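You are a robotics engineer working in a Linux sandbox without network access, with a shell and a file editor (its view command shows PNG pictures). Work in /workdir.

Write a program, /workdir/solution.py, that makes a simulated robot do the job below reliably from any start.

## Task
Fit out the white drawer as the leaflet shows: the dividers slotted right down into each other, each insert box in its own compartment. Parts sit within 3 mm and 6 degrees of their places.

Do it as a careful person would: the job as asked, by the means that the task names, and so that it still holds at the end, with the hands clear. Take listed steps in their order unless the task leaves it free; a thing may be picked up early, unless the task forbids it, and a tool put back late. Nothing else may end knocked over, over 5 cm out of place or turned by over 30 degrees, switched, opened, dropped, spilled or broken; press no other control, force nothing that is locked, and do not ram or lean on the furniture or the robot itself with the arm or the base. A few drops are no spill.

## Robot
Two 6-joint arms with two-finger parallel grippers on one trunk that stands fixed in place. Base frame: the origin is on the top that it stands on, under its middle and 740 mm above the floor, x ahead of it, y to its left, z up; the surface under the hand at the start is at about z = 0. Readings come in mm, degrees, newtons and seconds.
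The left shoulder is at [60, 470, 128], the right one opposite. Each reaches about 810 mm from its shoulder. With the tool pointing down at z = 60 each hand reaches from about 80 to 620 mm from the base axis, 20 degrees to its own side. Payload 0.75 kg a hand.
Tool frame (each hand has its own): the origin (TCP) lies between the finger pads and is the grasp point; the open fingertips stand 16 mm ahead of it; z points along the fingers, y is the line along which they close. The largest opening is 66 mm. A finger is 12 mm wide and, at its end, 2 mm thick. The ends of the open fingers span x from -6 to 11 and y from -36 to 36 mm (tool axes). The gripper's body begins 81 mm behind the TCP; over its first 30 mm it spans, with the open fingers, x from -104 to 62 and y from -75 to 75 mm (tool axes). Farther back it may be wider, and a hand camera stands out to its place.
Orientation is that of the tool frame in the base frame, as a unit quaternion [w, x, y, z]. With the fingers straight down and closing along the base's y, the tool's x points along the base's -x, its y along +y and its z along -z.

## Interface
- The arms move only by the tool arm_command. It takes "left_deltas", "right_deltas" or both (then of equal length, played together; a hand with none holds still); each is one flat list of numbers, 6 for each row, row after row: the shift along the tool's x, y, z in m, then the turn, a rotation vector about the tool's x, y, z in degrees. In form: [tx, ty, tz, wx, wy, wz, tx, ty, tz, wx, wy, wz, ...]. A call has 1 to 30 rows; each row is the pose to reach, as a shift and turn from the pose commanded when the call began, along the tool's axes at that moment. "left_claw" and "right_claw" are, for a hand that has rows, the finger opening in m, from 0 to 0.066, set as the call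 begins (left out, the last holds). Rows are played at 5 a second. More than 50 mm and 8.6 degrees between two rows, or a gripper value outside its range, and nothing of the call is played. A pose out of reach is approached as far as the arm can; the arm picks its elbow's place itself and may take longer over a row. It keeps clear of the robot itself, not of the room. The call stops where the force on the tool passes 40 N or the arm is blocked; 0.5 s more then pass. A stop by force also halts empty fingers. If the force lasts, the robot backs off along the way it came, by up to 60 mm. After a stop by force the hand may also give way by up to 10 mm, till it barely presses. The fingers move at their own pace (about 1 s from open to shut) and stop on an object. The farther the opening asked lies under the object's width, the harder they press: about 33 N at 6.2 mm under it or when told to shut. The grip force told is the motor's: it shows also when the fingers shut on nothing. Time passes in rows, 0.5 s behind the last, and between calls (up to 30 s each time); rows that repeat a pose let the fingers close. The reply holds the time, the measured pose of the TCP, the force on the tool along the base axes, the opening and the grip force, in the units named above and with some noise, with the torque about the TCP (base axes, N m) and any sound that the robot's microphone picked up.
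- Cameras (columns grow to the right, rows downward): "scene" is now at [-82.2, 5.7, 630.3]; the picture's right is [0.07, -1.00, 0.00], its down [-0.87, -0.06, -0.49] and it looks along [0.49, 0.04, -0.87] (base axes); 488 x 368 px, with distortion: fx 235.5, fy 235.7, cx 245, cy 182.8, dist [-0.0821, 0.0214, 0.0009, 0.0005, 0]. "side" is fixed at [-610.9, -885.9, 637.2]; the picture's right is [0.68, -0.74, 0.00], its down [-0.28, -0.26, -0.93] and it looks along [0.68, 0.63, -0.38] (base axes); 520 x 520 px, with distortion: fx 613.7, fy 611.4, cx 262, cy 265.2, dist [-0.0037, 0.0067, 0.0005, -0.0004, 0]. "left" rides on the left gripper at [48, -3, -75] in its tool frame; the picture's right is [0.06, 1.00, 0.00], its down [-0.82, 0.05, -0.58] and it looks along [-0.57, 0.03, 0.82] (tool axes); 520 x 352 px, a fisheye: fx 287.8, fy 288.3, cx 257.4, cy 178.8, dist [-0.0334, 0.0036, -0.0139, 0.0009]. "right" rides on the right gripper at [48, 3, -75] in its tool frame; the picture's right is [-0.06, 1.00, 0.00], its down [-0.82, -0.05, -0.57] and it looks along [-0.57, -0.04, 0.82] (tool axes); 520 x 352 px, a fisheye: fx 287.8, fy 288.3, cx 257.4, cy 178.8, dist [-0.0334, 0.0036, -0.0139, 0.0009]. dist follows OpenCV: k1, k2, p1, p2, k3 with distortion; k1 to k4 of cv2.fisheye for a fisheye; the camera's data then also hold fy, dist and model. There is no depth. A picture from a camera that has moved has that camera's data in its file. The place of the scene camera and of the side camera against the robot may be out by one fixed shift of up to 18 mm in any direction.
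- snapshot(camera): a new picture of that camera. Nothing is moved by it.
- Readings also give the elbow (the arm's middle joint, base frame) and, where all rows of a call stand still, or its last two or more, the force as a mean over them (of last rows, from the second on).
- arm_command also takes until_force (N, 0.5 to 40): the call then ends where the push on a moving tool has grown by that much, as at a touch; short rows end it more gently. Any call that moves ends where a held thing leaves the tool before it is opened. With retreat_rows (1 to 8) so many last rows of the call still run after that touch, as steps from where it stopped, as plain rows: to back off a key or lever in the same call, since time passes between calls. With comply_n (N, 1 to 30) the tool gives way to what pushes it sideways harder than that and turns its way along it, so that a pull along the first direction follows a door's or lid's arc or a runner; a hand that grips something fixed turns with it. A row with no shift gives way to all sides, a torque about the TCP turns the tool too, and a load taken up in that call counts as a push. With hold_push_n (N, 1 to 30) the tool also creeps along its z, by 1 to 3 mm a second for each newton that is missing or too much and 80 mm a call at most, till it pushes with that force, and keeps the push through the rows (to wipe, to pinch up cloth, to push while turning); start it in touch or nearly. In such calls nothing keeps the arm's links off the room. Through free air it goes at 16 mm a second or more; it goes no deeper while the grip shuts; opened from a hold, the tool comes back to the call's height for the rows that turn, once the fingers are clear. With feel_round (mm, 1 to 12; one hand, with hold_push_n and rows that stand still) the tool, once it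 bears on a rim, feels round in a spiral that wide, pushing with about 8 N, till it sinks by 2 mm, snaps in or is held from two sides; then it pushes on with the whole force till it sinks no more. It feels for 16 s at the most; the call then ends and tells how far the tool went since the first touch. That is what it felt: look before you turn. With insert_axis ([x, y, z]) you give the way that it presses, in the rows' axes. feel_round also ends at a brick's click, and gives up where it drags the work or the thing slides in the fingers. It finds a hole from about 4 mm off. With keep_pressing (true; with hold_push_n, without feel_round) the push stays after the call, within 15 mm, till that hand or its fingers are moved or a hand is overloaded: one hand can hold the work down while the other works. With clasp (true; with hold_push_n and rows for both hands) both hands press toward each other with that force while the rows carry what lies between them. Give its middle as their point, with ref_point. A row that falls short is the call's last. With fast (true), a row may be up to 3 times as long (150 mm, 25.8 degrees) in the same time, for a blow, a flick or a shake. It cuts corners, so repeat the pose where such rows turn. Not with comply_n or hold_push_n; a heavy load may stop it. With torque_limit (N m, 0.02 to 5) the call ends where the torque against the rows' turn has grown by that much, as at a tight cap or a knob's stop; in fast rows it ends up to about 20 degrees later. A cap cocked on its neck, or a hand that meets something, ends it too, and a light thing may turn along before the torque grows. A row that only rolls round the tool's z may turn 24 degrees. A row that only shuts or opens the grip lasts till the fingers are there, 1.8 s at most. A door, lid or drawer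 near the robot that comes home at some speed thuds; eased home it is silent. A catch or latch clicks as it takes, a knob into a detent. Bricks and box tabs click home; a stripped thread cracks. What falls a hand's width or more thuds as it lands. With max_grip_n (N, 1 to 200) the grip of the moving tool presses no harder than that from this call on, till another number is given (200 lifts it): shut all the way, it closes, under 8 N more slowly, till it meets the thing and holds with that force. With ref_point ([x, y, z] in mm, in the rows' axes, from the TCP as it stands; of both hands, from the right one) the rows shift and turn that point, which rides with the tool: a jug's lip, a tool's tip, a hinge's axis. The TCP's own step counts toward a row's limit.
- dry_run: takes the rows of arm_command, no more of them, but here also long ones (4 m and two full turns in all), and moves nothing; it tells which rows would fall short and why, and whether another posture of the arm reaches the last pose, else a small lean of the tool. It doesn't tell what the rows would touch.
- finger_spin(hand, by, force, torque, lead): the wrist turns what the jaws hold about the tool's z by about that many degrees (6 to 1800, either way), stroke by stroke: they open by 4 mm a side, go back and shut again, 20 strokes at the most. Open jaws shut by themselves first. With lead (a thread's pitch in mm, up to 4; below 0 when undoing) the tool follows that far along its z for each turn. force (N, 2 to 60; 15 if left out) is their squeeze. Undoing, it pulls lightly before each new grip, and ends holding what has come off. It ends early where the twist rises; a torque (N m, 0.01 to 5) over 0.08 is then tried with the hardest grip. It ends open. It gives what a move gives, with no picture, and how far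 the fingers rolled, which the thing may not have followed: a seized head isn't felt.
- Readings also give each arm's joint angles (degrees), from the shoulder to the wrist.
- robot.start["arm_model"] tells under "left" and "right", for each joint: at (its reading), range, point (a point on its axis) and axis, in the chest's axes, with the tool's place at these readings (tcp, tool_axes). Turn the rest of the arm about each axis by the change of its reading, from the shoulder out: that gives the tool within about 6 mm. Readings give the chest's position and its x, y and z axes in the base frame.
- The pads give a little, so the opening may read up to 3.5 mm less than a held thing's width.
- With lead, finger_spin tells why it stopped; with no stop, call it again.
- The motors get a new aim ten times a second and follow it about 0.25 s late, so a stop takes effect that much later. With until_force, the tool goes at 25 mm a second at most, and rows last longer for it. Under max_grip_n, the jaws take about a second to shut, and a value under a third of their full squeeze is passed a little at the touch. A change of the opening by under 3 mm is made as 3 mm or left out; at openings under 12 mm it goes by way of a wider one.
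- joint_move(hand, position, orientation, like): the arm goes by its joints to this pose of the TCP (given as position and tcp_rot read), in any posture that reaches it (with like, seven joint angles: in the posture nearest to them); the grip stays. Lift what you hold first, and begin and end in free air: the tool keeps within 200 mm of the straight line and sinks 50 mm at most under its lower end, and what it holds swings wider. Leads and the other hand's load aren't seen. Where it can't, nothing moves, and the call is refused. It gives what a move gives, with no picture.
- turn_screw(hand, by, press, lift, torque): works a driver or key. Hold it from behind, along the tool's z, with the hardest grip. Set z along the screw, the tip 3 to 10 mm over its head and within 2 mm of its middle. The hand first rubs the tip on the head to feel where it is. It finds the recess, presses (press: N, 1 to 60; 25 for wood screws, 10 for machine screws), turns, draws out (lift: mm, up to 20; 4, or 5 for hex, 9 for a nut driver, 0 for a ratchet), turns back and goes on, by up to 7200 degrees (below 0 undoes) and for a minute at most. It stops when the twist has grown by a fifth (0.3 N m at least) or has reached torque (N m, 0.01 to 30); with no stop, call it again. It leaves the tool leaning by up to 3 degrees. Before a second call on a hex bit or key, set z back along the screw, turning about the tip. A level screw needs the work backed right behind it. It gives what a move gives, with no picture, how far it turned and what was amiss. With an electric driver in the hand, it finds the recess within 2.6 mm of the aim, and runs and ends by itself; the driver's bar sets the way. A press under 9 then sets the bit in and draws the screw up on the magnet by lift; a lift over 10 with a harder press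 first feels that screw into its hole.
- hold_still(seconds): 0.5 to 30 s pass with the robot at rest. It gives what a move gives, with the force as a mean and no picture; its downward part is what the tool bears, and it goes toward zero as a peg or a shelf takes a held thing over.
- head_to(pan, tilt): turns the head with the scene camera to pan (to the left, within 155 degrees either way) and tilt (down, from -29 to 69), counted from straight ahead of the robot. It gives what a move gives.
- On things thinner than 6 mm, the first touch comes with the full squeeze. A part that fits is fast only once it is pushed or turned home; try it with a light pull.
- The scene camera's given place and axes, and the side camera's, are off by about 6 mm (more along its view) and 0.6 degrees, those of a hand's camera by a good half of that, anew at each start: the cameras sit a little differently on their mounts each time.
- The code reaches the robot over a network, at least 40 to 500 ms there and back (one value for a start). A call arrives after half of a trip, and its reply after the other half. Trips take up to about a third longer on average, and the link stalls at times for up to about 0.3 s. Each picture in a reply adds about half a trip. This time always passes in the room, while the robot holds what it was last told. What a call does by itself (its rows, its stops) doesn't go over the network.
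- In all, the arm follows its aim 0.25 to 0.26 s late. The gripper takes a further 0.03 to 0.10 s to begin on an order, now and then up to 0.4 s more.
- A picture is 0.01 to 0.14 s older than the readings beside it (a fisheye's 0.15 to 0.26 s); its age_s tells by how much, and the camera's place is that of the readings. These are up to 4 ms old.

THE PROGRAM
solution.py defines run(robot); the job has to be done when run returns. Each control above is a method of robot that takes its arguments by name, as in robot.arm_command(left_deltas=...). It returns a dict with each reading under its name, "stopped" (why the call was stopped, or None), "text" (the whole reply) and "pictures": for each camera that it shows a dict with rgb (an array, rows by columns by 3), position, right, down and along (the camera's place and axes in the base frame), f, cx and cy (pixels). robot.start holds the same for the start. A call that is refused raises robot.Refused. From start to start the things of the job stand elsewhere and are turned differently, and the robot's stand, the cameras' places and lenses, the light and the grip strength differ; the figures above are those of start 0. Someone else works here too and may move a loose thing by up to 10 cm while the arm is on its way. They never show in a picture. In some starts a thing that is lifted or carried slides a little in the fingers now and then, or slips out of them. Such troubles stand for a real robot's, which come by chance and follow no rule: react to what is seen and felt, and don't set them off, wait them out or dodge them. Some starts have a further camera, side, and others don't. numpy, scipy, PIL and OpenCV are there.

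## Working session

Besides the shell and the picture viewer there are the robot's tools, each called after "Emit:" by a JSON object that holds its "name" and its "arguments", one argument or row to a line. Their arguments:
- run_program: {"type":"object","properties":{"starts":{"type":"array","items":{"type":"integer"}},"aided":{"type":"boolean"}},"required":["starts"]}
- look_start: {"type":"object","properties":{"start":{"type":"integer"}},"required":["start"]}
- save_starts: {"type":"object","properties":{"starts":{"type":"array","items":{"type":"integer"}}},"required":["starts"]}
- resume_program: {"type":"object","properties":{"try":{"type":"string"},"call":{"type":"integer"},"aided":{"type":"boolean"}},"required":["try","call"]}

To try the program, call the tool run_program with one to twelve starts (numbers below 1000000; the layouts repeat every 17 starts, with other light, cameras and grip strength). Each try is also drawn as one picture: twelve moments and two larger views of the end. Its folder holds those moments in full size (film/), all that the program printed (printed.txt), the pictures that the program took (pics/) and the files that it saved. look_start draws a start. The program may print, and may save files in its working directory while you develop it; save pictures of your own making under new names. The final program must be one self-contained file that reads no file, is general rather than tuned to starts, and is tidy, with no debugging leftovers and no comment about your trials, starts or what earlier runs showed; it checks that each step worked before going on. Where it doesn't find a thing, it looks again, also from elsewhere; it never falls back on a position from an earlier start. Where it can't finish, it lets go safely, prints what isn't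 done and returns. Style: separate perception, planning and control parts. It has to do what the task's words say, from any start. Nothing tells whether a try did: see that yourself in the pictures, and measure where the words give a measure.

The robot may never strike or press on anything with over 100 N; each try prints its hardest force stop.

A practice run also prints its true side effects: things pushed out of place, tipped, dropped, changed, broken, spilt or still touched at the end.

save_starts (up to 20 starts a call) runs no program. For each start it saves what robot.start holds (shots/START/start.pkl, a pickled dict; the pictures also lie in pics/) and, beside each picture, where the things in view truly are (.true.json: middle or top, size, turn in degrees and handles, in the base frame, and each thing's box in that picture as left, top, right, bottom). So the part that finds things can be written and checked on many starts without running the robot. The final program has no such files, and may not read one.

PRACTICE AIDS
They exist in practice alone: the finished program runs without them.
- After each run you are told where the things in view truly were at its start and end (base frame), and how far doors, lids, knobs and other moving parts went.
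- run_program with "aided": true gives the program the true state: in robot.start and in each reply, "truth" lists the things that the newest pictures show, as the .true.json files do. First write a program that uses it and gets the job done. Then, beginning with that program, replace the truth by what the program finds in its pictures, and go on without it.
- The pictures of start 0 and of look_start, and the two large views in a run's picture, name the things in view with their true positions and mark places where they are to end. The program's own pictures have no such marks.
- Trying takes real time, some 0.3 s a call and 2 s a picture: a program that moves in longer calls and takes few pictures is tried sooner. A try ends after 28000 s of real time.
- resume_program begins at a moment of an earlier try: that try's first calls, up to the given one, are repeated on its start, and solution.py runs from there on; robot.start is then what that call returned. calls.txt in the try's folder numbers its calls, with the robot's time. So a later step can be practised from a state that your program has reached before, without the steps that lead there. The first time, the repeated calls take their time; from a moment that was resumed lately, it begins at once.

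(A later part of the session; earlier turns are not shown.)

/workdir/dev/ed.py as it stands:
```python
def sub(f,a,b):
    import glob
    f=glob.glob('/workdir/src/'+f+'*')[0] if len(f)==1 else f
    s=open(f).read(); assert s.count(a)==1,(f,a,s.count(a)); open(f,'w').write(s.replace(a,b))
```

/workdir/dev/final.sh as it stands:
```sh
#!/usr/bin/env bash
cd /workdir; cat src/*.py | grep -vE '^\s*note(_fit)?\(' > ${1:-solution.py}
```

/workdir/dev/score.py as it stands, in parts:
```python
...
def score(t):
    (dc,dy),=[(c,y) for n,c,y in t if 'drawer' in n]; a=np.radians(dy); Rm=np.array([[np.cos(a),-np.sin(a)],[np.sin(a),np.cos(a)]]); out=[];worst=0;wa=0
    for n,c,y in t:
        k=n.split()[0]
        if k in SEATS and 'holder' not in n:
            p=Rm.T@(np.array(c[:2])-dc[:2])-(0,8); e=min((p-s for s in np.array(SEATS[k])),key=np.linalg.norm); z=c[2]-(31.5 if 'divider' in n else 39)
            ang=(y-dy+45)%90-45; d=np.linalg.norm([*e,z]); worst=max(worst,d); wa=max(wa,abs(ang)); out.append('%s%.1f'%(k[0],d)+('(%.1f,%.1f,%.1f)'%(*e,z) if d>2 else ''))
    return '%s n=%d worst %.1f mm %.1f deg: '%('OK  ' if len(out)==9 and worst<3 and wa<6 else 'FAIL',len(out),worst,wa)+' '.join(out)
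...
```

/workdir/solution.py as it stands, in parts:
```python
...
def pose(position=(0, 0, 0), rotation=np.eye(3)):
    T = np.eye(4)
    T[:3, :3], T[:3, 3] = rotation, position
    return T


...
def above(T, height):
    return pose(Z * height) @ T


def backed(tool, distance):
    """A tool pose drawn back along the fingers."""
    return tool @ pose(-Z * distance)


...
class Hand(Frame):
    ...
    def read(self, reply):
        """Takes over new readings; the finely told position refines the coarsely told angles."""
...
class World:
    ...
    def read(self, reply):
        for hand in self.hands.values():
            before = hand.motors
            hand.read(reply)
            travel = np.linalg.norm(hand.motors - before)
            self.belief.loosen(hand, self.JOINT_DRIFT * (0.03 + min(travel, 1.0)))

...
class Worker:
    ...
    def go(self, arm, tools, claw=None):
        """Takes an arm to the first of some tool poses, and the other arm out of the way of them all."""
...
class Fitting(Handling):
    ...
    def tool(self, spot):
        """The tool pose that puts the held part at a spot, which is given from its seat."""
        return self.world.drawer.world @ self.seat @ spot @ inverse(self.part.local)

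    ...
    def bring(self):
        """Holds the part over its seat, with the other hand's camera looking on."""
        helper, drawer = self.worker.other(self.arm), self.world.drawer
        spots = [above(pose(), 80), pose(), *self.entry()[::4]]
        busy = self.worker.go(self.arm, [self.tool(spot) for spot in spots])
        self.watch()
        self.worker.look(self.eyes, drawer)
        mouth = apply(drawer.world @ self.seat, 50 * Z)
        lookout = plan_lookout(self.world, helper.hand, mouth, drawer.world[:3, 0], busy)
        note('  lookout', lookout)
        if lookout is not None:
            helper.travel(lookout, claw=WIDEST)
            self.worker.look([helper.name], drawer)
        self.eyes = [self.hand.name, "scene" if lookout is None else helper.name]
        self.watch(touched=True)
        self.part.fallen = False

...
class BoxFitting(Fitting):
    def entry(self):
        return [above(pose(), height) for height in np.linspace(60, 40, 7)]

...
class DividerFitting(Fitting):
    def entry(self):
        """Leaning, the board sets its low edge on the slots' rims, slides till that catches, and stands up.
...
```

```bash
cd /workdir; python - <<'E'
exec(open('dev/ed.py').read())
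sub('j','''        spots = [above(pose(), 80), pose(), *self.entry()[::4]]
        busy = self.worker.go(self.arm, [self.tool(spot) for spot in spots])''','''        tools = [self.tool(spot) for spot in (above(pose(), 80), *self.entry()[::4], pose())]
        busy = self.worker.go(self.arm, tools + [backed(tools[-1], 80)])''')
E
(python dev/mock.py 0 1 2 3 4 5 6 7 8 > /tmp/a.txt & python dev/mock.py 9 10 11 12 13 14 15 16 >/tmp/b.txt; wait); cat /tmp/a.txt /tmp/b.txt | grep -v "fitted out" | tr '\n' ';'; cp -r src old/src_023; bash dev/final.sh; awk 'length>120' solution.py; grep -n -i -E "note|truth|debug|trial|start [0-9]|open\(" solution.py; python -c "
import ast;ast.parse(open('solution.py').read())"; tail -88 solution.py; cat dev/score.py
```

```text
0 t 492 calls 146 real 6 lookouts +++++++++;1 t 478 calls 147 real 7 lookouts +++++++++;2 t 509 calls 155 real 6 lookouts +++++++++;3 t 505 calls 150 real 6 lookouts +++++++++;4 t 508 calls 153 real 6 lookouts +++++++++;5 t 503 calls 149 real 7 lookouts +++++++++;6 t 527 calls 157 real 6 lookouts +++++++++;7 t 484 calls 147 real 5 lookouts +++++++++;8 t 523 calls 159 real 6 lookouts +++++++++;9 t 507 calls 152 real 6 lookouts +++++++++;10 t 483 calls 146 real 5 lookouts +++++++++;11 t 515 calls 155 real 7 lookouts +++++++++;12 t 499 calls 150 real 6 lookouts +++++++++;13 t 480 calls 148 real 6 lookouts +++++++++;14 t 494 calls 148 real 6 lookouts +++++++++;15 t 484 calls 147 real 6 lookouts +++++++++;16 t 508 calls 156 real 5 lookouts +++++++++;            if stalls:
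                lead = np.clip(lead * (stalls > 1) - self.spot[:2, 3], -3.5, 3.5)
                self.sway(high + 1.5, level - 5 - stalls / 2, 1.2 + 0.4 * stalls, lead)
            else:
                self.move(above(pose(), max(level - 22, min(gate, level) - 5)), pace=3)
            self.watch(touched=True)
            stalls = stalls + 1 if self.heights()[1] > high - 1.5 or abs(self.heights()[1] - gate) < 1 else 0
        return False

    def sway(self, top, bottom, size, lead):
        """Goes down from side to side. The soft arm strays as it presses, so it is led the other way."""
        spots = []
        for t in np.linspace(0, 1, 27)[1:]:
            x, y, yaw = size * np.sin(np.pi * t * np.array([6, 8, 3])) * (1, 0.8, 0.3) + np.append(lead * t, 0)
            spots.append(on_table(x, y, yaw, top + (bottom - top) * t))
        self.arm.trace([self.tool(spot) for spot in spots], free=False)


# ======================================================================
# The job
# ======================================================================

def fit_next(worker, kind, parts, seats):
    """Fits one of the parts of a step; one that is in a hand, or in the way, goes first."""
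    world = worker.world
    held = [part for part in world.things if part not in world.standing()]
    if not set(held) <= set(parts):
        worker.put_down()
        raise Trouble("an earlier step has come undone")
    if len(parts) < len(seats):
        raise Trouble(f"a {title_of(kind)} is not found")
    parts = held or [part for part in parts if obstructs(world, part)] or parts
    transfer = plan_transfer(world, parts, seats)
    if transfer is None:
        handover = plan_handover(world, parts, seats)
        if handover is None:
            for _, hand, grip in holds(world, parts[0], ROLLS)[:1]:
                Handling(worker, hand, parts[0], grip).take()
            worker.put_down(seats)
            world.miss(parts[0])
            raise Trouble(f"a {title_of(kind)} could not be fitted from where it lay")
        (giver, hold, meeting), transfer = handover
        giving = Handling(worker, giver, transfer[1], hold)
        giving.take()
        worker.go(giving.arm, [meeting @ inverse(giving.part.local)])
        giving.watch()
    (BoxFitting if kind in BOXES else DividerFitting)(worker, *transfer).run()


def work(worker):
    """Goes through the leaflet's steps, from wherever the job stands."""
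    world = worker.world
    for arm in worker.arms.values():
        if arm.name not in world.cameras:
            worker.calibrate(arm)
    worker.survey()
    worker.inspect_drawer()
    for _ in range(len(world.of_kind(*PARTS)) + 2):
        if work_left(world):
            fit_next(worker, *work_left(world)[0])
    worker.inspect_drawer()
    worker.survey()
    if work_left(world):
        raise Trouble("not every part sits right down")


def attempt(*steps):
    """Runs steps in turn and tells whether they all worked."""
    try:
        for step in steps:
            step()
    except (Trouble, np.linalg.LinAlgError) as trouble:
        print("Trouble:", trouble)
        return False
    return True


def run(robot):
    worker = Worker(robot)
    world = worker.world
    if attempt(lambda: work(worker)) or any(attempt(worker.recover, lambda: work(worker)) for _ in range(10)):
        print("The drawer is fitted out.")
        return
    any(attempt(worker.recover, worker.put_down, worker.park_both) for _ in range(3))
    if world.drawer in world.missing or world.plan is None:
        print("Not done: the drawer or the leaflet's plan was not found.")
    else:
        print("Not done:", ", ".join(f"{len(seats)} x {title_of(kind)}" for kind, _, seats in work_left(world)))
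import sys,pickle,numpy as np,re
SEATS={'long':[(0,-27),(0,27)],'short':[(-54,0),(0,0),(54,0)],'red':[(-81,-54),(81,54)],'blue':[(27,-54),(-27,0)]}
def score(t):
    (dc,dy),=[(c,y) for n,c,y in t if 'drawer' in n]; a=np.radians(dy); Rm=np.array([[np.cos(a),-np.sin(a)],[np.sin(a),np.cos(a)]]); out=[];worst=0;wa=0
    for n,c,y in t:
        k=n.split()[0]
        if k in SEATS and 'holder' not in n:
            p=Rm.T@(np.array(c[:2])-dc[:2])-(0,8); e=min((p-s for s in np.array(SEATS[k])),key=np.linalg.norm); z=c[2]-(31.5 if 'divider' in n else 39)
            ang=(y-dy+45)%90-45; d=np.linalg.norm([*e,z]); worst=max(worst,d); wa=max(wa,abs(ang)); out.append('%s%.1f'%(k[0],d)+('(%.1f,%.1f,%.1f)'%(*e,z) if d>2 else ''))
    return '%s n=%d worst %.1f mm %.1f deg: '%('OK  ' if len(out)==9 and worst<3 and wa<6 else 'FAIL',len(out),worst,wa)+' '.join(out)
if __name__=='__main__':
  for d in sys.argv[1:]:
    R=pickle.load(open(d+'/rec.pkl','rb')); t=[r['truth'] for n,k,r in R['calls'] if r.get('truth') and k.get('camera')=='scene'][-1]
    print(d[5:],score([(x['name'],x['centre'],x['yaw']) for x in t])[:200])
```

```bash
cd /workdir && wc solution.py && md5sum solution.py && cat dev/score.py && ls
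```

```text
  2262  13471 113190 solution.py
37a2f403aa5e5711ce217d017c4fdcee  solution.py
import sys,pickle,numpy as np,re
SEATS={'long':[(0,-27),(0,27)],'short':[(-54,0),(0,0),(54,0)],'red':[(-81,-54),(81,54)],'blue':[(27,-54),(-27,0)]}
def score(t):
    (dc,dy),=[(c,y) for n,c,y in t if 'drawer' in n]; a=np.radians(dy); Rm=np.array([[np.cos(a),-np.sin(a)],[np.sin(a),np.cos(a)]]); out=[];worst=0;wa=0
    for n,c,y in t:
        k=n.split()[0]
        if k in SEATS and 'holder' not in n:
            p=Rm.T@(np.array(c[:2])-dc[:2])-(0,8); e=min((p-s for s in np.array(SEATS[k])),key=np.linalg.norm); z=c[2]-(31.5 if 'divider' in n else 39)
            ang=(y-dy+45)%90-45; d=np.linalg.norm([*e,z]); worst=max(worst,d); wa=max(wa,abs(ang)); out.append('%s%.1f'%(k[0],d)+('(%.1f,%.1f,%.1f)'%(*e,z) if d>2 else ''))
    return '%s n=%d worst %.1f mm %.1f deg: '%('OK  ' if len(out)==9 and worst<3 and wa<6 else 'FAIL',len(out),worst,wa)+' '.join(out)
if __name__=='__main__':
  for d in sys.argv[1:]:
    R=pickle.load(open(d+'/rec.pkl','rb')); t=[r['truth'] for n,k,r in R['calls'] if r.get('truth') and k.get('camera')=='scene'][-1]
    print(d[5:],score([(x['name'],x['centre'],x['yaw']) for x in t])[:200])
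dev
old
pics
runs
shots
solution.py
src
start0
view
```

Emit:
{"name": "run_program", "arguments": {
  "starts": [1000,1001,1002,1003,1004,1005,1006,1007,1008,1009,1010,1011]
}}

```text
start 1000: the program ran to its end; ended at 620 s after 361 calls; force stops 0; side effects: none; picture: runs/024_start1000/film.png
truly, at the start (base frame, mm): white drawer middle [260.0, -48.0, 31.0], turned -88.0 degrees; long divider middle [160.0, 263.0, 29.0], turned -115.0 degrees; long divider middle [214.0, 237.0, 29.0], turned -115.0 degrees; short divider middle [184.0, -284.0, 29.0], turned -83.0 degrees; short divider middle [234.0, -278.0, 29.0], turned -83.0 degrees; short divider middle [283.0, -272.0, 29.0], turned -83.0 degrees; red insert box middle [310.0, 227.0, 30.0], turned 1.0 degrees; red insert box middle [373.0, -237.0, 30.0], turned 114.0 degrees; blue insert box middle [449.0, -342.0, 30.0], turned 160.0 degrees; blue insert box middle [366.0, 153.0, 30.0], turned 66.0 degrees; wide slotted holder middle [234.0, -278.0, 11.0], turned -83.0 degrees; leaflet middle [533.0, -71.0, 133.0], turned -94.0 degrees; short slotted holder middle [187.0, 250.0, 11.0], turned -115.0 degrees
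truly, at the end (base frame, mm): white drawer middle [260.0, -48.0, 31.0], turned -88.0 degrees; long divider middle [296.0, -46.0, 32.0], turned -88.0 degrees; long divider middle [242.0, -48.0, 32.0], turned -88.0 degrees; short divider middle [271.0, -101.0, 32.0], turned -178.0 degrees; short divider middle [269.0, -46.0, 32.0], turned -178.0 degrees; short divider middle [267.0, 7.0, 32.0], turned -177.0 degrees; red insert box middle [211.0, 31.0, 39.0], turned 93.0 degrees; red insert box middle [325.0, -127.0, 39.0], turned 179.0 degrees; blue insert box middle [215.0, -77.0, 39.0], turned 92.0 degrees; blue insert box middle [267.0, -21.0, 39.0], turned 2.0 degrees; wide slotted holder middle [232.0, -279.0, 11.0], turned -84.0 degrees; short slotted holder middle [189.0, 249.0, 11.0], turned -115.0 degrees
The drawer is fitted out.

start 1001: the program ran to its end; ended at 625 s after 367 calls; force stops 0; side effects: none; picture: runs/024_start1001/film.png
truly, at the start (base frame, mm): white drawer middle [330.0, -37.0, 31.0], turned 88.0 degrees; long divider middle [201.0, 257.0, 29.0], turned -72.0 degrees; long divider middle [258.0, 276.0, 29.0], turned -72.0 degrees; short divider middle [89.0, -269.0, 29.0], turned -96.0 degrees; short divider middle [138.0, -274.0, 29.0], turned -96.0 degrees; short divider middle [188.0, -279.0, 29.0], turned -96.0 degrees; red insert box middle [481.0, 274.0, 30.0], turned -86.0 degrees; red insert box middle [350.0, -227.0, 30.0], turned -86.0 degrees; blue insert box middle [430.0, -266.0, 30.0], turned 82.0 degrees; blue insert box middle [344.0, 138.0, 30.0], turned -76.0 degrees; short slotted holder middle [229.0, 267.0, 11.0], turned -72.0 degrees; leaflet middle [549.0, 0.0, 133.0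], turned -90.0 degrees; wide slotted holder middle [138.0, -274.0, 11.0], turned -96.0 degrees
truly, at the end (base frame, mm): white drawer middle [330.0, -37.0, 31.0], turned 88.0 degrees; long divider middle [349.0, -38.0, 32.0], turned -92.0 degrees; long divider middle [295.0, -36.0, 32.0], turned -92.0 degrees; short divider middle [324.0, 17.0, 32.0], turned 178.0 degrees; short divider middle [322.0, -37.0, 32.0], turned 178.0 degrees; short divider middle [320.0, -90.0, 32.0], turned 178.0 degrees; red insert box middle [271.0, 45.0, 39.0], turned -93.0 degrees; red insert box middle [373.0, -119.0, 39.0], turned -93.0 degrees; blue insert box middle [321.0, -64.0, 39.0], turned 178.0 degrees; blue insert box middle [376.0, -12.0, 39.0], turned -2.0 degrees; short slotted holder middle [231.0, 267.0, 11.0], turned -72.0 degrees; wide slotted holder middle [139.0, -274.0, 11.0], turned -96.0 degrees
The drawer is fitted out.

start 1002: the program ran to its end; ended at 688 s after 384 calls; force stops 0; side effects: none; picture: runs/024_start1002/film.png
truly, at the start (base frame, mm): white drawer middle [257.0, 4.0, 31.0], turned 4.0 degrees; long divider middle [187.0, 225.0, 29.0], turned -56.0 degrees; long divider middle [237.0, 259.0, 29.0], turned -56.0 degrees; short divider middle [151.0, -232.0, 29.0], turned -108.0 degrees; short divider middle [198.0, -247.0, 29.0], turned -108.0 degrees; short divider middle [246.0, -262.0, 29.0], turned -108.0 degrees; red insert box middle [352.0, 271.0, 30.0], turned 164.0 degrees; red insert box middle [337.0, -277.0, 30.0], turned 29.0 degrees; blue insert box middle [385.0, -361.0, 30.0], turned 89.0 degrees; blue insert box middle [376.0, 181.0, 30.0], turned 131.0 degrees; short slotted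 holder middle [212.0, 242.0, 11.0], turned -56.0 degrees; wide slotted holder middle [198.0, -247.0, 11.0], turned -108.0 degrees; leaflet middle [551.0, -69.0, 133.0], turned -89.0 degrees
truly, at the end (base frame, mm): white drawer middle [257.0, 4.0, 31.0], turned 4.0 degrees; long divider middle [255.0, 39.0, 32.0], turned 3.0 degrees; long divider middle [259.0, -15.0, 32.0], turned 4.0 degrees; short divider middle [311.0, 15.0, 32.0], turned -86.0 degrees; short divider middle [257.0, 12.0, 32.0], turned -86.0 degrees; short divider middle [203.0, 9.0, 32.0], turned -86.0 degrees; red insert box middle [334.0, 69.0, 39.0], turned 94.0 degrees; red insert box middle [180.0, -47.0, 39.0], turned 97.0 degrees; blue insert box middle [288.0, -42.0, 39.0], turned -176.0 degrees; blue insert box middle [230.0, 9.0, 39.0], turned 93.0 degrees; wide slotted holder middle [199.0, -247.0, 11.0], turned -108.0 degrees; short slotted holder middle [212.0, 242.0, 11.0], turned -56.0 degrees
The drawer is fitted out.

start 1003: the program ran to its end; ended at 819 s after 407 calls; force stops 0; side effects: none; picture: runs/024_start1003/film.png
truly, at the start (base frame, mm): white drawer middle [232.0, 21.0, 31.0], turned -96.0 degrees; long divider middle [242.0, 324.0, 29.0], turned -66.0 degrees; long divider middle [296.0, 348.0, 29.0], turned -66.0 degrees; short divider middle [154.0, -259.0, 29.0], turned -75.0 degrees; short divider middle [202.0, -246.0, 29.0], turned -75.0 degrees; short divider middle [251.0, -233.0, 29.0], turned -75.0 degrees; red insert box middle [451.0, 290.0, 30.0], turned 143.0 degrees; red insert box middle [340.0, -191.0, 30.0], turned -115.0 degrees; blue insert box middle [516.0, -387.0, 30.0], turned 123.0 degrees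; blue insert box middle [394.0, 210.0, 30.0], turned 0.0 degrees; wide slotted holder middle [202.0, -246.0, 11.0], turned -75.0 degrees; short slotted holder middle [269.0, 336.0, 11.0], turned -66.0 degrees; leaflet middle [549.0, 0.0, 133.0], turned -90.0 degrees
truly, at the end (base frame, mm): white drawer middle [233.0, 20.0, 31.0], turned -96.0 degrees; long divider middle [214.0, 22.0, 32.0], turned -96.0 degrees; long divider middle [267.0, 17.0, 32.0], turned -96.0 degrees; short divider middle [246.0, 74.0, 32.0], turned 175.0 degrees; short divider middle [235.0, -34.0, 32.0], turned 175.0 degrees; short divider middle [240.0, 19.0, 32.0], turned 174.0 degrees; red insert box middle [196.0, 104.0, 39.0], turned 176.0 degrees; red insert box middle [287.0, -68.0, 39.0], turned -96.0 degrees; blue insert box middle [185.0, -4.0, 39.0], turned 85.0 degrees; blue insert box middle [244.0, 44.0, 39.0], turned -96.0 degrees; short slotted holder middle [269.0, 336.0, 11.0], turned -66.0 degrees; wide slotted holder middle [200.0, -247.0, 11.0], turned -76.0 degrees
Trouble: the short divider is not seen where it should be
The drawer is fitted out.

start 1004: the program ran to its end; ended at 711 s after 379 calls; force stops 0; side effects: none; picture: runs/024_start1004/film.png
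truly, at the start (base frame, mm): white drawer middle [291.0, -99.0, 31.0], turned -95.0 degrees; long divider middle [201.0, 162.0, 29.0], turned -58.0 degrees; long divider middle [252.0, 194.0, 29.0], turned -58.0 degrees; short divider middle [177.0, -350.0, 29.0], turned -84.0 degrees; short divider middle [227.0, -345.0, 29.0], turned -84.0 degrees; short divider middle [276.0, -339.0, 29.0], turned -84.0 degrees; red insert box middle [403.0, 313.0, 30.0], turned 133.0 degrees; red insert box middle [377.0, -285.0, 30.0], turned 49.0 degrees; blue insert box middle [488.0, -373.0, 30.0], turned 137.0 degrees; blue insert box middle [409.0, 98.0, 30.0], turned -176.0 degrees; short slotted holder middle [227.0, 178.0, 11.0], turned -58.0 degrees; wide slotted holder middle [227.0, -345.0, 11.0], turned -84.0 degrees; leaflet middle [598.0, -94.0, 133.0], turned -91.0 degrees
truly, at the end (base frame, mm): white drawer middle [291.0, -99.0, 31.0], turned -95.0 degrees; long divider middle [272.0, -96.0, 32.0], turned -96.0 degrees; long divider middle [325.0, -101.0, 32.0], turned -95.0 degrees; short divider middle [294.0, -153.0, 32.0], turned 175.0 degrees; short divider middle [299.0, -99.0, 32.0], turned 175.0 degrees; short divider middle [304.0, -45.0, 32.0], turned 174.0 degrees; red insert box middle [254.0, -13.0, 39.0], turned 174.0 degrees; red insert box middle [345.0, -185.0, 39.0], turned 84.0 degrees; blue insert box middle [243.0, -122.0, 39.0], turned 85.0 degrees; blue insert box middle [302.0, -73.0, 39.0], turned 174.0 degrees; wide slotted holder middle [225.0, -345.0, 11.0], turned -84.0 degrees; short slotted holder middle [228.0, 179.0, 11.0], turned -58.0 degrees
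The drawer is fitted out.

start 1005: the program ran to its end; ended at 690 s after 382 calls; force stops 0; side effects: none; picture: runs/024_start1005/film.png
truly, at the start (base frame, mm): white drawer middle [276.0, 54.0, 31.0], turned -106.0 degrees; long divider middle [243.0, 352.0, 29.0], turned -70.0 degrees; long divider middle [299.0, 372.0, 29.0], turned -70.0 degrees; short divider middle [160.0, -178.0, 29.0], turned -124.0 degrees; short divider middle [201.0, -206.0, 29.0], turned -124.0 degrees; short divider middle [242.0, -234.0, 29.0], turned -124.0 degrees; red insert box middle [461.0, 346.0, 30.0], turned -173.0 degrees; red insert box middle [455.0, -126.0, 30.0], turned 75.0 degrees; blue insert box middle [340.0, -206.0, 30.0], turned -160.0 degrees; blue insert box middle [427.0, 252.0, 30.0], turned 157.0 degrees; wide slotted holder middle [201.0, -206.0, 11.0], turned -124.0 degrees; short slotted holder middle [271.0, 362.0, 11.0], turned -70.0 degrees; leaflet middle [605.0, 34.0, 133.0], turned -90.0 degrees
truly, at the end (base frame, mm): white drawer middle [276.0, 54.0, 31.0], turned -106.0 degrees; long divider middle [310.0, 44.0, 32.0], turned -106.0 degrees; long divider middle [258.0, 59.0, 32.0], turned -106.0 degrees; short divider middle [299.0, 103.0, 32.0], turned 165.0 degrees; short divider middle [270.0, 0.0, 32.0], turned 165.0 degrees; short divider middle [284.0, 52.0, 32.0], turned -16.0 degrees; red insert box middle [253.0, 144.0, 39.0], turned 166.0 degrees; red insert box middle [314.0, -40.0, 39.0], turned 74.0 degrees; blue insert box middle [226.0, 40.0, 39.0], turned 164.0 degrees; blue insert box middle [292.0, 78.0, 39.0], turned 165.0 degrees; short slotted holder middle [270.0, 362.0, 11.0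], turned -70.0 degrees; wide slotted holder middle [202.0, -206.0, 11.0], turned -124.0 degrees
The drawer is fitted out.

start 1006: the program ran to its end; ended at 655 s after 384 calls; force stops 0; side effects: none; picture: runs/024_start1006/film.png
truly, at the start (base frame, mm): white drawer middle [289.0, 36.0, 31.0], turned -99.0 degrees; long divider middle [199.0, 381.0, 29.0], turned -87.0 degrees; long divider middle [259.0, 384.0, 29.0], turned -87.0 degrees; short divider middle [158.0, -216.0, 29.0], turned -94.0 degrees; short divider middle [208.0, -220.0, 29.0], turned -94.0 degrees; short divider middle [258.0, -224.0, 29.0], turned -94.0 degrees; red insert box middle [362.0, 256.0, 30.0], turned -55.0 degrees; red insert box middle [352.0, -171.0, 30.0], turned -76.0 degrees; blue insert box middle [479.0, -281.0, 30.0], turned -38.0 degrees; blue insert box middle [532.0, 310.0, 30.0], turned -9.0 degrees; wide slotted holder middle [208.0, -220.0, 11.0], turned -94.0 degrees; short slotted holder middle [229.0, 382.0, 11.0], turned -87.0 degrees; leaflet middle [533.0, 11.0, 133.0], turned -89.0 degrees
truly, at the end (base frame, mm): white drawer middle [289.0, 36.0, 31.0], turned -99.0 degrees; long divider middle [270.0, 38.0, 32.0], turned -99.0 degrees; long divider middle [324.0, 29.0, 32.0], turned -99.0 degrees; short divider middle [305.0, 87.0, 32.0], turned 171.0 degrees; short divider middle [297.0, 34.0, 32.0], turned 171.0 degrees; short divider middle [289.0, -19.0, 32.0], turned 171.0 degrees; red insert box middle [257.0, 120.0, 39.0], turned -8.0 degrees; red insert box middle [337.0, -53.0, 39.0], turned -9.0 degrees; blue insert box middle [240.0, 17.0, 39.0], turned -98.0 degrees; blue insert box middle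 [301.0, 59.0, 39.0], turned 171.0 degrees; short slotted holder middle [228.0, 382.0, 11.0], turned -87.0 degrees; wide slotted holder middle [207.0, -220.0, 11.0], turned -94.0 degrees
Trouble: the blue insert box is not seen where it should be
The drawer is fitted out.

start 1007: the program ran to its end; ended at 724 s after 401 calls; force stops 0; side effects: none; picture: runs/024_start1007/film.png
truly, at the start (base frame, mm): white drawer middle [300.0, 85.0, 31.0], turned -94.0 degrees; long divider middle [191.0, 382.0, 29.0], turned -109.0 degrees; long divider middle [248.0, 363.0, 29.0], turned -109.0 degrees; short divider middle [232.0, -196.0, 29.0], turned -67.0 degrees; short divider middle [278.0, -176.0, 29.0], turned -67.0 degrees; short divider middle [324.0, -156.0, 29.0], turned -67.0 degrees; red insert box middle [406.0, 361.0, 30.0], turned 44.0 degrees; red insert box middle [437.0, -103.0, 30.0], turned 58.0 degrees; blue insert box middle [431.0, -251.0, 30.0], turned -173.0 degrees; blue insert box middle [399.0, 279.0, 30.0], turned -110.0 degrees; wide slotted holder middle [278.0, -176.0, 11.0], turned -67.0 degrees; short slotted holder middle [219.0, 373.0, 11.0], turned -109.0 degrees; leaflet middle [599.0, 100.0, 133.0], turned -90.0 degrees
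truly, at the end (base frame, mm): white drawer middle [300.0, 85.0, 31.0], turned -94.0 degrees; long divider middle [282.0, 86.0, 32.0], turned -94.0 degrees; long divider middle [336.0, 83.0, 32.0], turned -94.0 degrees; short divider middle [305.0, 31.0, 32.0], turned 176.0 degrees; short divider middle [312.0, 138.0, 32.0], turned 176.0 degrees; short divider middle [309.0, 84.0, 32.0], turned -4.0 degrees; red insert box middle [261.0, 168.0, 39.0], turned 86.0 degrees; red insert box middle [356.0, 0.0, 39.0], turned 85.0 degrees; blue insert box middle [253.0, 63.0, 39.0], turned 176.0 degrees; blue insert box middle [309.0, 111.0, 39.0], turned 178.0 degrees; short slotted holder middle [218.0, 373.0, 11.0], turned -109.0 degrees; wide slotted holder middle [278.0, -176.0, 11.0], turned -67.0 degrees
Trouble: stopped in row 5 (left hand): the held thing left the tool; the commanded pose is now the measured one
Trouble: stopped in row 9 (right hand): the held thing left the tool; the commanded pose is now the measured one
The drawer is fitted out.

start 1008: the program ran to its end; ended at 844 s after 428 calls; force stops 0; side effects: none; picture: runs/024_start1008/film.png
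truly, at the start (base frame, mm): white drawer middle [289.0, 15.0, 31.0], turned -88.0 degrees; long divider middle [212.0, 301.0, 29.0], turned -121.0 degrees; long divider middle [263.0, 269.0, 29.0], turned -121.0 degrees; short divider middle [133.0, -272.0, 29.0], turned -64.0 degrees; short divider middle [178.0, -250.0, 29.0], turned -64.0 degrees; short divider middle [222.0, -228.0, 29.0], turned -64.0 degrees; red insert box middle [375.0, 299.0, 30.0], turned 41.0 degrees; red insert box middle [405.0, -242.0, 30.0], turned -122.0 degrees; blue insert box middle [399.0, -396.0, 30.0], turned -73.0 degrees; blue insert box middle [531.0, 313.0, 30.0], turned -164.0 degrees; short slotted holder middle [237.0, 285.0, 11.0], turned -121.0 degrees; wide slotted holder middle [178.0, -250.0, 11.0], turned -64.0 degrees; leaflet middle [588.0, -7.0, 133.0], turned -92.0 degrees
truly, at the end (base frame, mm): white drawer middle [289.0, 15.0, 31.0], turned -88.0 degrees; long divider middle [324.0, 17.0, 32.0], turned -88.0 degrees; long divider middle [270.0, 15.0, 32.0], turned -88.0 degrees; short divider middle [299.0, -38.0, 32.0], turned -178.0 degrees; short divider middle [295.0, 70.0, 32.0], turned -178.0 degrees; short divider middle [297.0, 16.0, 32.0], turned -178.0 degrees; red insert box middle [241.0, 94.0, 39.0], turned 92.0 degrees; red insert box middle [354.0, -63.0, 39.0], turned -88.0 degrees; blue insert box middle [243.0, -13.0, 39.0], turned -87.0 degrees; blue insert box middle [296.0, 42.0, 39.0], turned 92.0 degrees; short slotted holder middle [236.0, 286.0, 11.0], turned -121.0 degrees; wide slotted holder middle [171.0, -254.0, 11.0], turned -63.0 degrees
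Trouble: stopped in row 5 (right hand): the held thing left the tool; the commanded pose is now the measured one
Trouble: stopped in row 9 (right hand): the held thing left the tool; the commanded pose is now the measured one
The drawer is fitted out.

start 1009: the program ran to its end; ended at 663 s after 371 calls; force stops 0; side effects: none; picture: runs/024_start1009/film.png
truly, at the start (base frame, mm): white drawer middle [253.0, -17.0, 31.0], turned -5.0 degrees; long divider middle [201.0, 220.0, 29.0], turned -55.0 degrees; long divider middle [250.0, 255.0, 29.0], turned -55.0 degrees; short divider middle [182.0, -257.0, 29.0], turned -117.0 degrees; short divider middle [227.0, -279.0, 29.0], turned -117.0 degrees; short divider middle [271.0, -302.0, 29.0], turned -117.0 degrees; red insert box middle [364.0, 315.0, 30.0], turned -38.0 degrees; red insert box middle [401.0, -293.0, 30.0], turned 93.0 degrees; blue insert box middle [513.0, -345.0, 30.0], turned -94.0 degrees; blue insert box middle [411.0, 215.0, 30.0], turned 97.0 degrees; wide slotted holder middle [227.0, -279.0, 11.0], turned -117.0 degrees; leaflet middle [549.0, -50.0, 133.0], turned -90.0 degrees; short slotted holder middle [225.0, 238.0, 11.0], turned -55.0 degrees
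truly, at the end (base frame, mm): white drawer middle [253.0, -17.0, 31.0], turned -5.0 degrees; long divider middle [256.0, 18.0, 32.0], turned -5.0 degrees; long divider middle [251.0, -35.0, 32.0], turned -5.0 degrees; short divider middle [307.0, -14.0, 32.0], turned -95.0 degrees; short divider middle [253.0, -8.0, 32.0], turned -95.0 degrees; short divider middle [200.0, -3.0, 32.0], turned -95.0 degrees; red insert box middle [339.0, 37.0, 39.0], turned -97.0 degrees; red insert box middle [170.0, -53.0, 39.0], turned 175.0 degrees; blue insert box middle [275.0, -64.0, 39.0], turned -8.0 degrees; blue insert box middle [227.0, -7.0, 39.0], turned -5.0 degrees; wide slotted holder middle [230.0, -281.0, 11.0], turned -118.0 degrees; short slotted holder middle [226.0, 238.0, 11.0], turned -54.0 degrees
The drawer is fitted out.

start 1010: the program ran to its end; ended at 629 s after 388 calls; force stops 0; side effects: none; picture: runs/024_start1010/film.png
truly, at the start (base frame, mm): white drawer middle [280.0, -2.0, 31.0], turned -91.0 degrees; long divider middle [243.0, 298.0, 29.0], turned -70.0 degrees; long divider middle [300.0, 319.0, 29.0], turned -70.0 degrees; short divider middle [127.0, -241.0, 29.0], turned -117.0 degrees; short divider middle [172.0, -264.0, 29.0], turned -117.0 degrees; short divider middle [216.0, -287.0, 29.0], turned -117.0 degrees; red insert box middle [464.0, 280.0, 30.0], turned -163.0 degrees; red insert box middle [398.0, -216.0, 30.0], turned -79.0 degrees; blue insert box middle [442.0, -344.0, 30.0], turned 13.0 degrees; blue insert box middle [425.0, 98.0, 30.0], turned 176.0 degrees; short slotted holder middle [272.0, 309.0, 11.0], turned -70.0 degrees; wide slotted holder middle [172.0, -264.0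, 11.0], turned -117.0 degrees; leaflet middle [601.0, 7.0, 133.0], turned -91.0 degrees
truly, at the end (base frame, mm): white drawer middle [280.0, -2.0, 31.0], turned -91.0 degrees; long divider middle [315.0, -2.0, 32.0], turned -91.0 degrees; long divider middle [261.0, -1.0, 32.0], turned -91.0 degrees; short divider middle [287.0, -55.0, 32.0], turned 180.0 degrees; short divider middle [289.0, 53.0, 32.0], turned 179.0 degrees; short divider middle [288.0, -1.0, 32.0], turned 179.0 degrees; red insert box middle [234.0, 79.0, 39.0], turned 180.0 degrees; red insert box middle [340.0, -85.0, 39.0], turned -2.0 degrees; blue insert box middle [234.0, -27.0, 39.0], turned -1.0 degrees; blue insert box middle [289.0, 25.0, 39.0], turned 89.0 degrees; short slotted holder middle [271.0, 308.0, 11.0], turned -70.0 degrees; wide slotted holder middle [172.0, -264.0, 11.0], turned -117.0 degrees
Trouble: the red insert box is not seen where it should be
The drawer is fitted out.

start 1011: the program ran to its end; ended at 763 s after 376 calls; force stops 0; side effects: none; picture: runs/024_start1011/film.png
truly, at the start (base frame, mm): white drawer middle [278.0, 3.0, 31.0], turned -174.0 degrees; long divider middle [240.0, 306.0, 29.0], turned -84.0 degrees; long divider middle [300.0, 312.0, 29.0], turned -84.0 degrees; short divider middle [177.0, -294.0, 29.0], turned -84.0 degrees; short divider middle [227.0, -289.0, 29.0], turned -84.0 degrees; short divider middle [277.0, -285.0, 29.0], turned -84.0 degrees; red insert box middle [560.0, 280.0, 30.0], turned -52.0 degrees; red insert box middle [398.0, -171.0, 30.0], turned -104.0 degrees; blue insert box middle [413.0, -333.0, 30.0], turned -153.0 degrees; blue insert box middle [375.0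, 245.0, 30.0], turned -128.0 degrees; short slotted holder middle [270.0, 309.0, 11.0], turned -84.0 degrees; wide slotted holder middle [227.0, -289.0, 11.0], turned -84.0 degrees; leaflet middle [602.0, -12.0, 133.0], turned -89.0 degrees
truly, at the end (base frame, mm): white drawer middle [278.0, 3.0, 31.0], turned -174.0 degrees; long divider middle [281.0, -32.0, 32.0], turned 6.0 degrees; long divider middle [276.0, 22.0, 32.0], turned 6.0 degrees; short divider middle [332.0, 1.0, 32.0], turned -84.0 degrees; short divider middle [224.0, -11.0, 32.0], turned -84.0 degrees; short divider middle [279.0, -5.0, 32.0], turned -84.0 degrees; red insert box middle [352.0, 56.0, 39.0], turned -174.0 degrees; red insert box middle [205.0, -66.0, 39.0], turned -83.0 degrees; blue insert box middle [306.0, -3.0, 39.0], turned -84.0 degrees; blue insert box middle [246.0, 46.0, 39.0], turned -174.0 degrees; short slotted holder middle [269.0, 309.0, 11.0], turned -85.0 degrees; wide slotted holder middle [222.0, -291.0, 11.0], turned -84.0 degrees
The drawer is fitted out.
```

```bash
cd /workdir && ls runs/024_start1000 && cat > dev/s024.py <<'EOF'
import sys,re; sys.path.insert(0,'dev')
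from score import score
T={
1000:"white drawer middle [260.0, -48.0, 31.0], turned -88.0 degrees; long divider middle [296.0, -46.0, 32.0], turned -88.0 degrees; long divider middle [242.0, -48.0, 32.0], turned -88.0 degrees; short divider middle [271.0, -101.0, 32.0], turned -178.0 degrees; short divider middle [269.0, -46.0, 32.0], turned -178.0 degrees; short divider middle [267.0, 7.0, 32.0], turned -177.0 degrees; red insert box middle [211.0, 31.0, 39.0], turned 93.0 degrees; red insert box middle [325.0, -127.0, 39.0], turned 179.0 degrees; blue insert box middle [215.0, -77.0, 39.0], turned 92.0 degrees; blue insert box middle [267.0, -21.0, 39.0], turned 2.0 degrees",
1001:"white drawer middle [330.0, -37.0, 31.0], turned 88.0 degrees; long divider middle [349.0, -38.0, 32.0], turned -92.0 degrees; long divider middle [295.0, -36.0, 32.0], turned -92.0 degrees; short divider middle [324.0, 17.0, 32.0], turned 178.0 degrees; short divider middle [322.0, -37.0, 32.0], turned 178.0 degrees; short divider middle [320.0, -90.0, 32.0], turned 178.0 degrees; red insert box middle [271.0, 45.0, 39.0], turned -93.0 degrees; red insert box middle [373.0, -119.0, 39.0], turned -93.0 degrees; blue insert box middle [321.0, -64.0, 39.0], turned 178.0 degrees; blue insert box middle [376.0, -12.0, 39.0], turned -2.0 degrees",
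1002:"white drawer middle [257.0, 4.0, 31.0], turned 4.0 degrees; long divider middle [255.0, 39.0, 32.0], turned 3.0 degrees; long divider middle [259.0, -15.0, 32.0], turned 4.0 degrees; short divider middle [311.0, 15.0, 32.0], turned -86.0 degrees; short divider middle [257.0, 12.0, 32.0], turned -86.0 degrees; short divider middle [203.0, 9.0, 32.0], turned -86.0 degrees; red insert box middle [334.0, 69.0, 39.0], turned 94.0 degrees; red insert box middle [180.0, -47.0, 39.0], turned 97.0 degrees; blue insert box middle [288.0, -42.0, 39.0], turned -176.0 degrees; blue insert box middle [230.0, 9.0, 39.0], turned 93.0 degrees",
1003:"white drawer middle [233.0, 20.0, 31.0], turned -96.0 degrees; long divider middle [214.0, 22.0, 32.0], turned -96.0 degrees; long divider middle [267.0, 17.0, 32.0], turned -96.0 degrees; short divider middle [246.0, 74.0, 32.0], turned 175.0 degrees; short divider middle [235.0, -34.0, 32.0], turned 175.0 degrees; short divider middle [240.0, 19.0, 32.0], turned 174.0 degrees; red insert box middle [196.0, 104.0, 39.0], turned 176.0 degrees; red insert box middle [287.0, -68.0, 39.0], turned -96.0 degrees; blue insert box middle [185.0, -4.0, 39.0], turned 85.0 degrees; blue insert box middle [244.0, 44.0, 39.0], turned -96.0 degrees",
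1004:"white drawer middle [291.0, -99.0, 31.0], turned -95.0 degrees; long divider middle [272.0, -96.0, 32.0], turned -96.0 degrees; long divider middle [325.0, -101.0, 32.0], turned -95.0 degrees; short divider middle [294.0, -153.0, 32.0], turned 175.0 degrees; short divider middle [299.0, -99.0, 32.0], turned 175.0 degrees; short divider middle [304.0, -45.0, 32.0], turned 174.0 degrees; red insert box middle [254.0, -13.0, 39.0], turned 174.0 degrees; red insert box middle [345.0, -185.0, 39.0], turned 84.0 degrees; blue insert box middle [243.0, -122.0, 39.0], turned 85.0 degrees; blue insert box middle [302.0, -73.0, 39.0], turned 174.0 degrees",
1005:"white drawer middle [276.0, 54.0, 31.0], turned -106.0 degrees; long divider middle [310.0, 44.0, 32.0], turned -106.0 degrees; long divider middle [258.0, 59.0, 32.0], turned -106.0 degrees; short divider middle [299.0, 103.0, 32.0], turned 165.0 degrees; short divider middle [270.0, 0.0, 32.0], turned 165.0 degrees; short divider middle [284.0, 52.0, 32.0], turned -16.0 degrees; red insert box middle [253.0, 144.0, 39.0], turned 166.0 degrees; red insert box middle [314.0, -40.0, 39.0], turned 74.0 degrees; blue insert box middle [226.0, 40.0, 39.0], turned 164.0 degrees; blue insert box middle [292.0, 78.0, 39.0], turned 165.0 degrees",
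1006:"white drawer middle [289.0, 36.0, 31.0], turned -99.0 degrees; long divider middle [270.0, 38.0, 32.0], turned -99.0 degrees; long divider middle [324.0, 29.0, 32.0], turned -99.0 degrees; short divider middle [305.0, 87.0, 32.0], turned 171.0 degrees; short divider middle [297.0, 34.0, 32.0], turned 171.0 degrees; short divider middle [289.0, -19.0, 32.0], turned 171.0 degrees; red insert box middle [257.0, 120.0, 39.0], turned -8.0 degrees; red insert box middle [337.0, -53.0, 39.0], turned -9.0 degrees; blue insert box middle [240.0, 17.0, 39.0], turned -98.0 degrees; blue insert box middle [301.0, 59.0, 39.0], turned 171.0 degrees",
1007:"white drawer middle [300.0, 85.0, 31.0], turned -94.0 degrees; long divider middle [282.0, 86.0, 32.0], turned -94.0 degrees; long divider middle [336.0, 83.0, 32.0], turned -94.0 degrees; short divider middle [305.0, 31.0, 32.0], turned 176.0 degrees; short divider middle [312.0, 138.0, 32.0], turned 176.0 degrees; short divider middle [309.0, 84.0, 32.0], turned -4.0 degrees; red insert box middle [261.0, 168.0, 39.0], turned 86.0 degrees; red insert box middle [356.0, 0.0, 39.0], turned 85.0 degrees; blue insert box middle [253.0, 63.0, 39.0], turned 176.0 degrees; blue insert box middle [309.0, 111.0, 39.0], turned 178.0 degrees",
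1008:"white drawer middle [289.0, 15.0, 31.0], turned -88.0 degrees; long divider middle [324.0, 17.0, 32.0], turned -88.0 degrees; long divider middle [270.0, 15.0, 32.0], turned -88.0 degrees; short divider middle [299.0, -38.0, 32.0], turned -178.0 degrees; short divider middle [295.0, 70.0, 32.0], turned -178.0 degrees; short divider middle [297.0, 16.0, 32.0], turned -178.0 degrees; red insert box middle [241.0, 94.0, 39.0], turned 92.0 degrees; red insert box middle [354.0, -63.0, 39.0], turned -88.0 degrees; blue insert box middle [243.0, -13.0, 39.0], turned -87.0 degrees; blue insert box middle [296.0, 42.0, 39.0], turned 92.0 degrees",
1009:"white drawer middle [253.0, -17.0, 31.0], turned -5.0 degrees; long divider middle [256.0, 18.0, 32.0], turned -5.0 degrees; long divider middle [251.0, -35.0, 32.0], turned -5.0 degrees; short divider middle [307.0, -14.0, 32.0], turned -95.0 degrees; short divider middle [253.0, -8.0, 32.0], turned -95.0 degrees; short divider middle [200.0, -3.0, 32.0], turned -95.0 degrees; red insert box middle [339.0, 37.0, 39.0], turned -97.0 degrees; red insert box middle [170.0, -53.0, 39.0], turned 175.0 degrees; blue insert box middle [275.0, -64.0, 39.0], turned -8.0 degrees; blue insert box middle [227.0, -7.0, 39.0], turned -5.0 degrees",
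1010:"white drawer middle [280.0, -2.0, 31.0], turned -91.0 degrees; long divider middle [315.0, -2.0, 32.0], turned -91.0 degrees; long divider middle [261.0, -1.0, 32.0], turned -91.0 degrees; short divider middle [287.0, -55.0, 32.0], turned 180.0 degrees; short divider middle [289.0, 53.0, 32.0], turned 179.0 degrees; short divider middle [288.0, -1.0, 32.0], turned 179.0 degrees; red insert box middle [234.0, 79.0, 39.0], turned 180.0 degrees; red insert box middle [340.0, -85.0, 39.0], turned -2.0 degrees; blue insert box middle [234.0, -27.0, 39.0], turned -1.0 degrees; blue insert box middle [289.0, 25.0, 39.0], turned 89.0 degrees",
1011:"white drawer middle [278.0, 3.0, 31.0], turned -174.0 degrees; long divider middle [281.0, -32.0, 32.0], turned 6.0 degrees; long divider middle [276.0, 22.0, 32.0], turned 6.0 degrees; short divider middle [332.0, 1.0, 32.0], turned -84.0 degrees; short divider middle [224.0, -11.0, 32.0], turned -84.0 degrees; short divider middle [279.0, -5.0, 32.0], turned -84.0 degrees; red insert box middle [352.0, 56.0, 39.0], turned -174.0 degrees; red insert box middle [205.0, -66.0, 39.0], turned -83.0 degrees; blue insert box middle [306.0, -3.0, 39.0], turned -84.0 degrees; blue insert box middle [246.0, 46.0, 39.0], turned -174.0 degrees",
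}
for k,s in T.items():
    t=[(n.strip(),[float(v) for v in c.split(',')],float(y)) for n,c,y in re.findall(r'([a-z ]+) middle \[([^\]]+)\], turned (\S+) degrees',s)]
    import numpy as np
    t=[(n,np.array(c),y) for n,c,y in t]
    print(k,score(t))
EOF
python3 dev/s024.py
```

```text
calls.txt
film
film.png
pics
printed.txt
solution.py
1000 OK   n=9 worst 2.1 mm 3.0 deg: l1.4 l1.3 s1.4 s2.1(-1.7,1.1,0.5) s1.3 r0.4 r0.3 b0.4 b0.3
1001 OK   n=9 worst 1.1 mm 1.0 deg: l0.6 l0.5 s0.6 s0.6 s0.9 r1.1 r0.6 b0.3 b1.0
1002 OK   n=9 worst 2.6 mm 3.0 deg: l0.7 l0.8 s1.1 s0.7 s1.0 r2.6(0.3,-2.5,0.0) r0.8 b2.2(0.7,-2.1,0.0) b1.2
1003 OK   n=9 worst 2.0 mm 2.0 deg: l0.5 l1.2 s1.4 s0.8 s1.1 r1.4 r1.3 b2.0(1.9,0.8,0.0) b2.0(2.0,0.4,0.0)
1004 OK   n=9 worst 2.2 mm 1.0 deg: l1.4 l1.5 s0.7 s0.9 s1.1 r2.2(-1.4,1.6,0.0) r0.7 b0.2 b0.7
1005 OK   n=9 worst 1.8 mm 2.0 deg: l0.7 l0.6 s1.0 s1.3 s0.6 r1.2 r1.2 b1.8 b0.9
1006 FAIL n=9 worst 3.3 mm 1.0 deg: l1.1 l1.7 s1.2 s0.9 s0.8 r3.3(3.0,1.3,0.0) r0.9 b0.8 b2.4(2.4,0.3,0.0)
1007 OK   n=9 worst 1.9 mm 2.0 deg: l1.1 l1.3 s1.0 s0.6 s1.2 r1.6 r0.2 b1.9 b0.9
1008 OK   n=9 worst 1.1 mm 1.0 deg: l0.9 l0.8 s0.9 s0.9 s0.9 r0.9 r0.8 b1.1 b0.3
1009 FAIL n=9 worst 3.2 mm 3.0 deg: l0.5 l1.1 s0.7 s1.3 s1.4 r0.7 r3.2(1.5,2.9,0.0) b1.5 b0.4
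1010 OK   n=9 worst 1.6 mm 1.0 deg: l0.8 l0.8 s1.2 s1.3 s1.2 r1.6 r1.1 b1.3 b0.5
1011 OK   n=9 worst 2.1 mm 1.0 deg: l0.8 l0.5 s0.8 s1.3 s0.5 r2.1(1.9,1.0,0.0) r1.6 b0.9 b0.3
```

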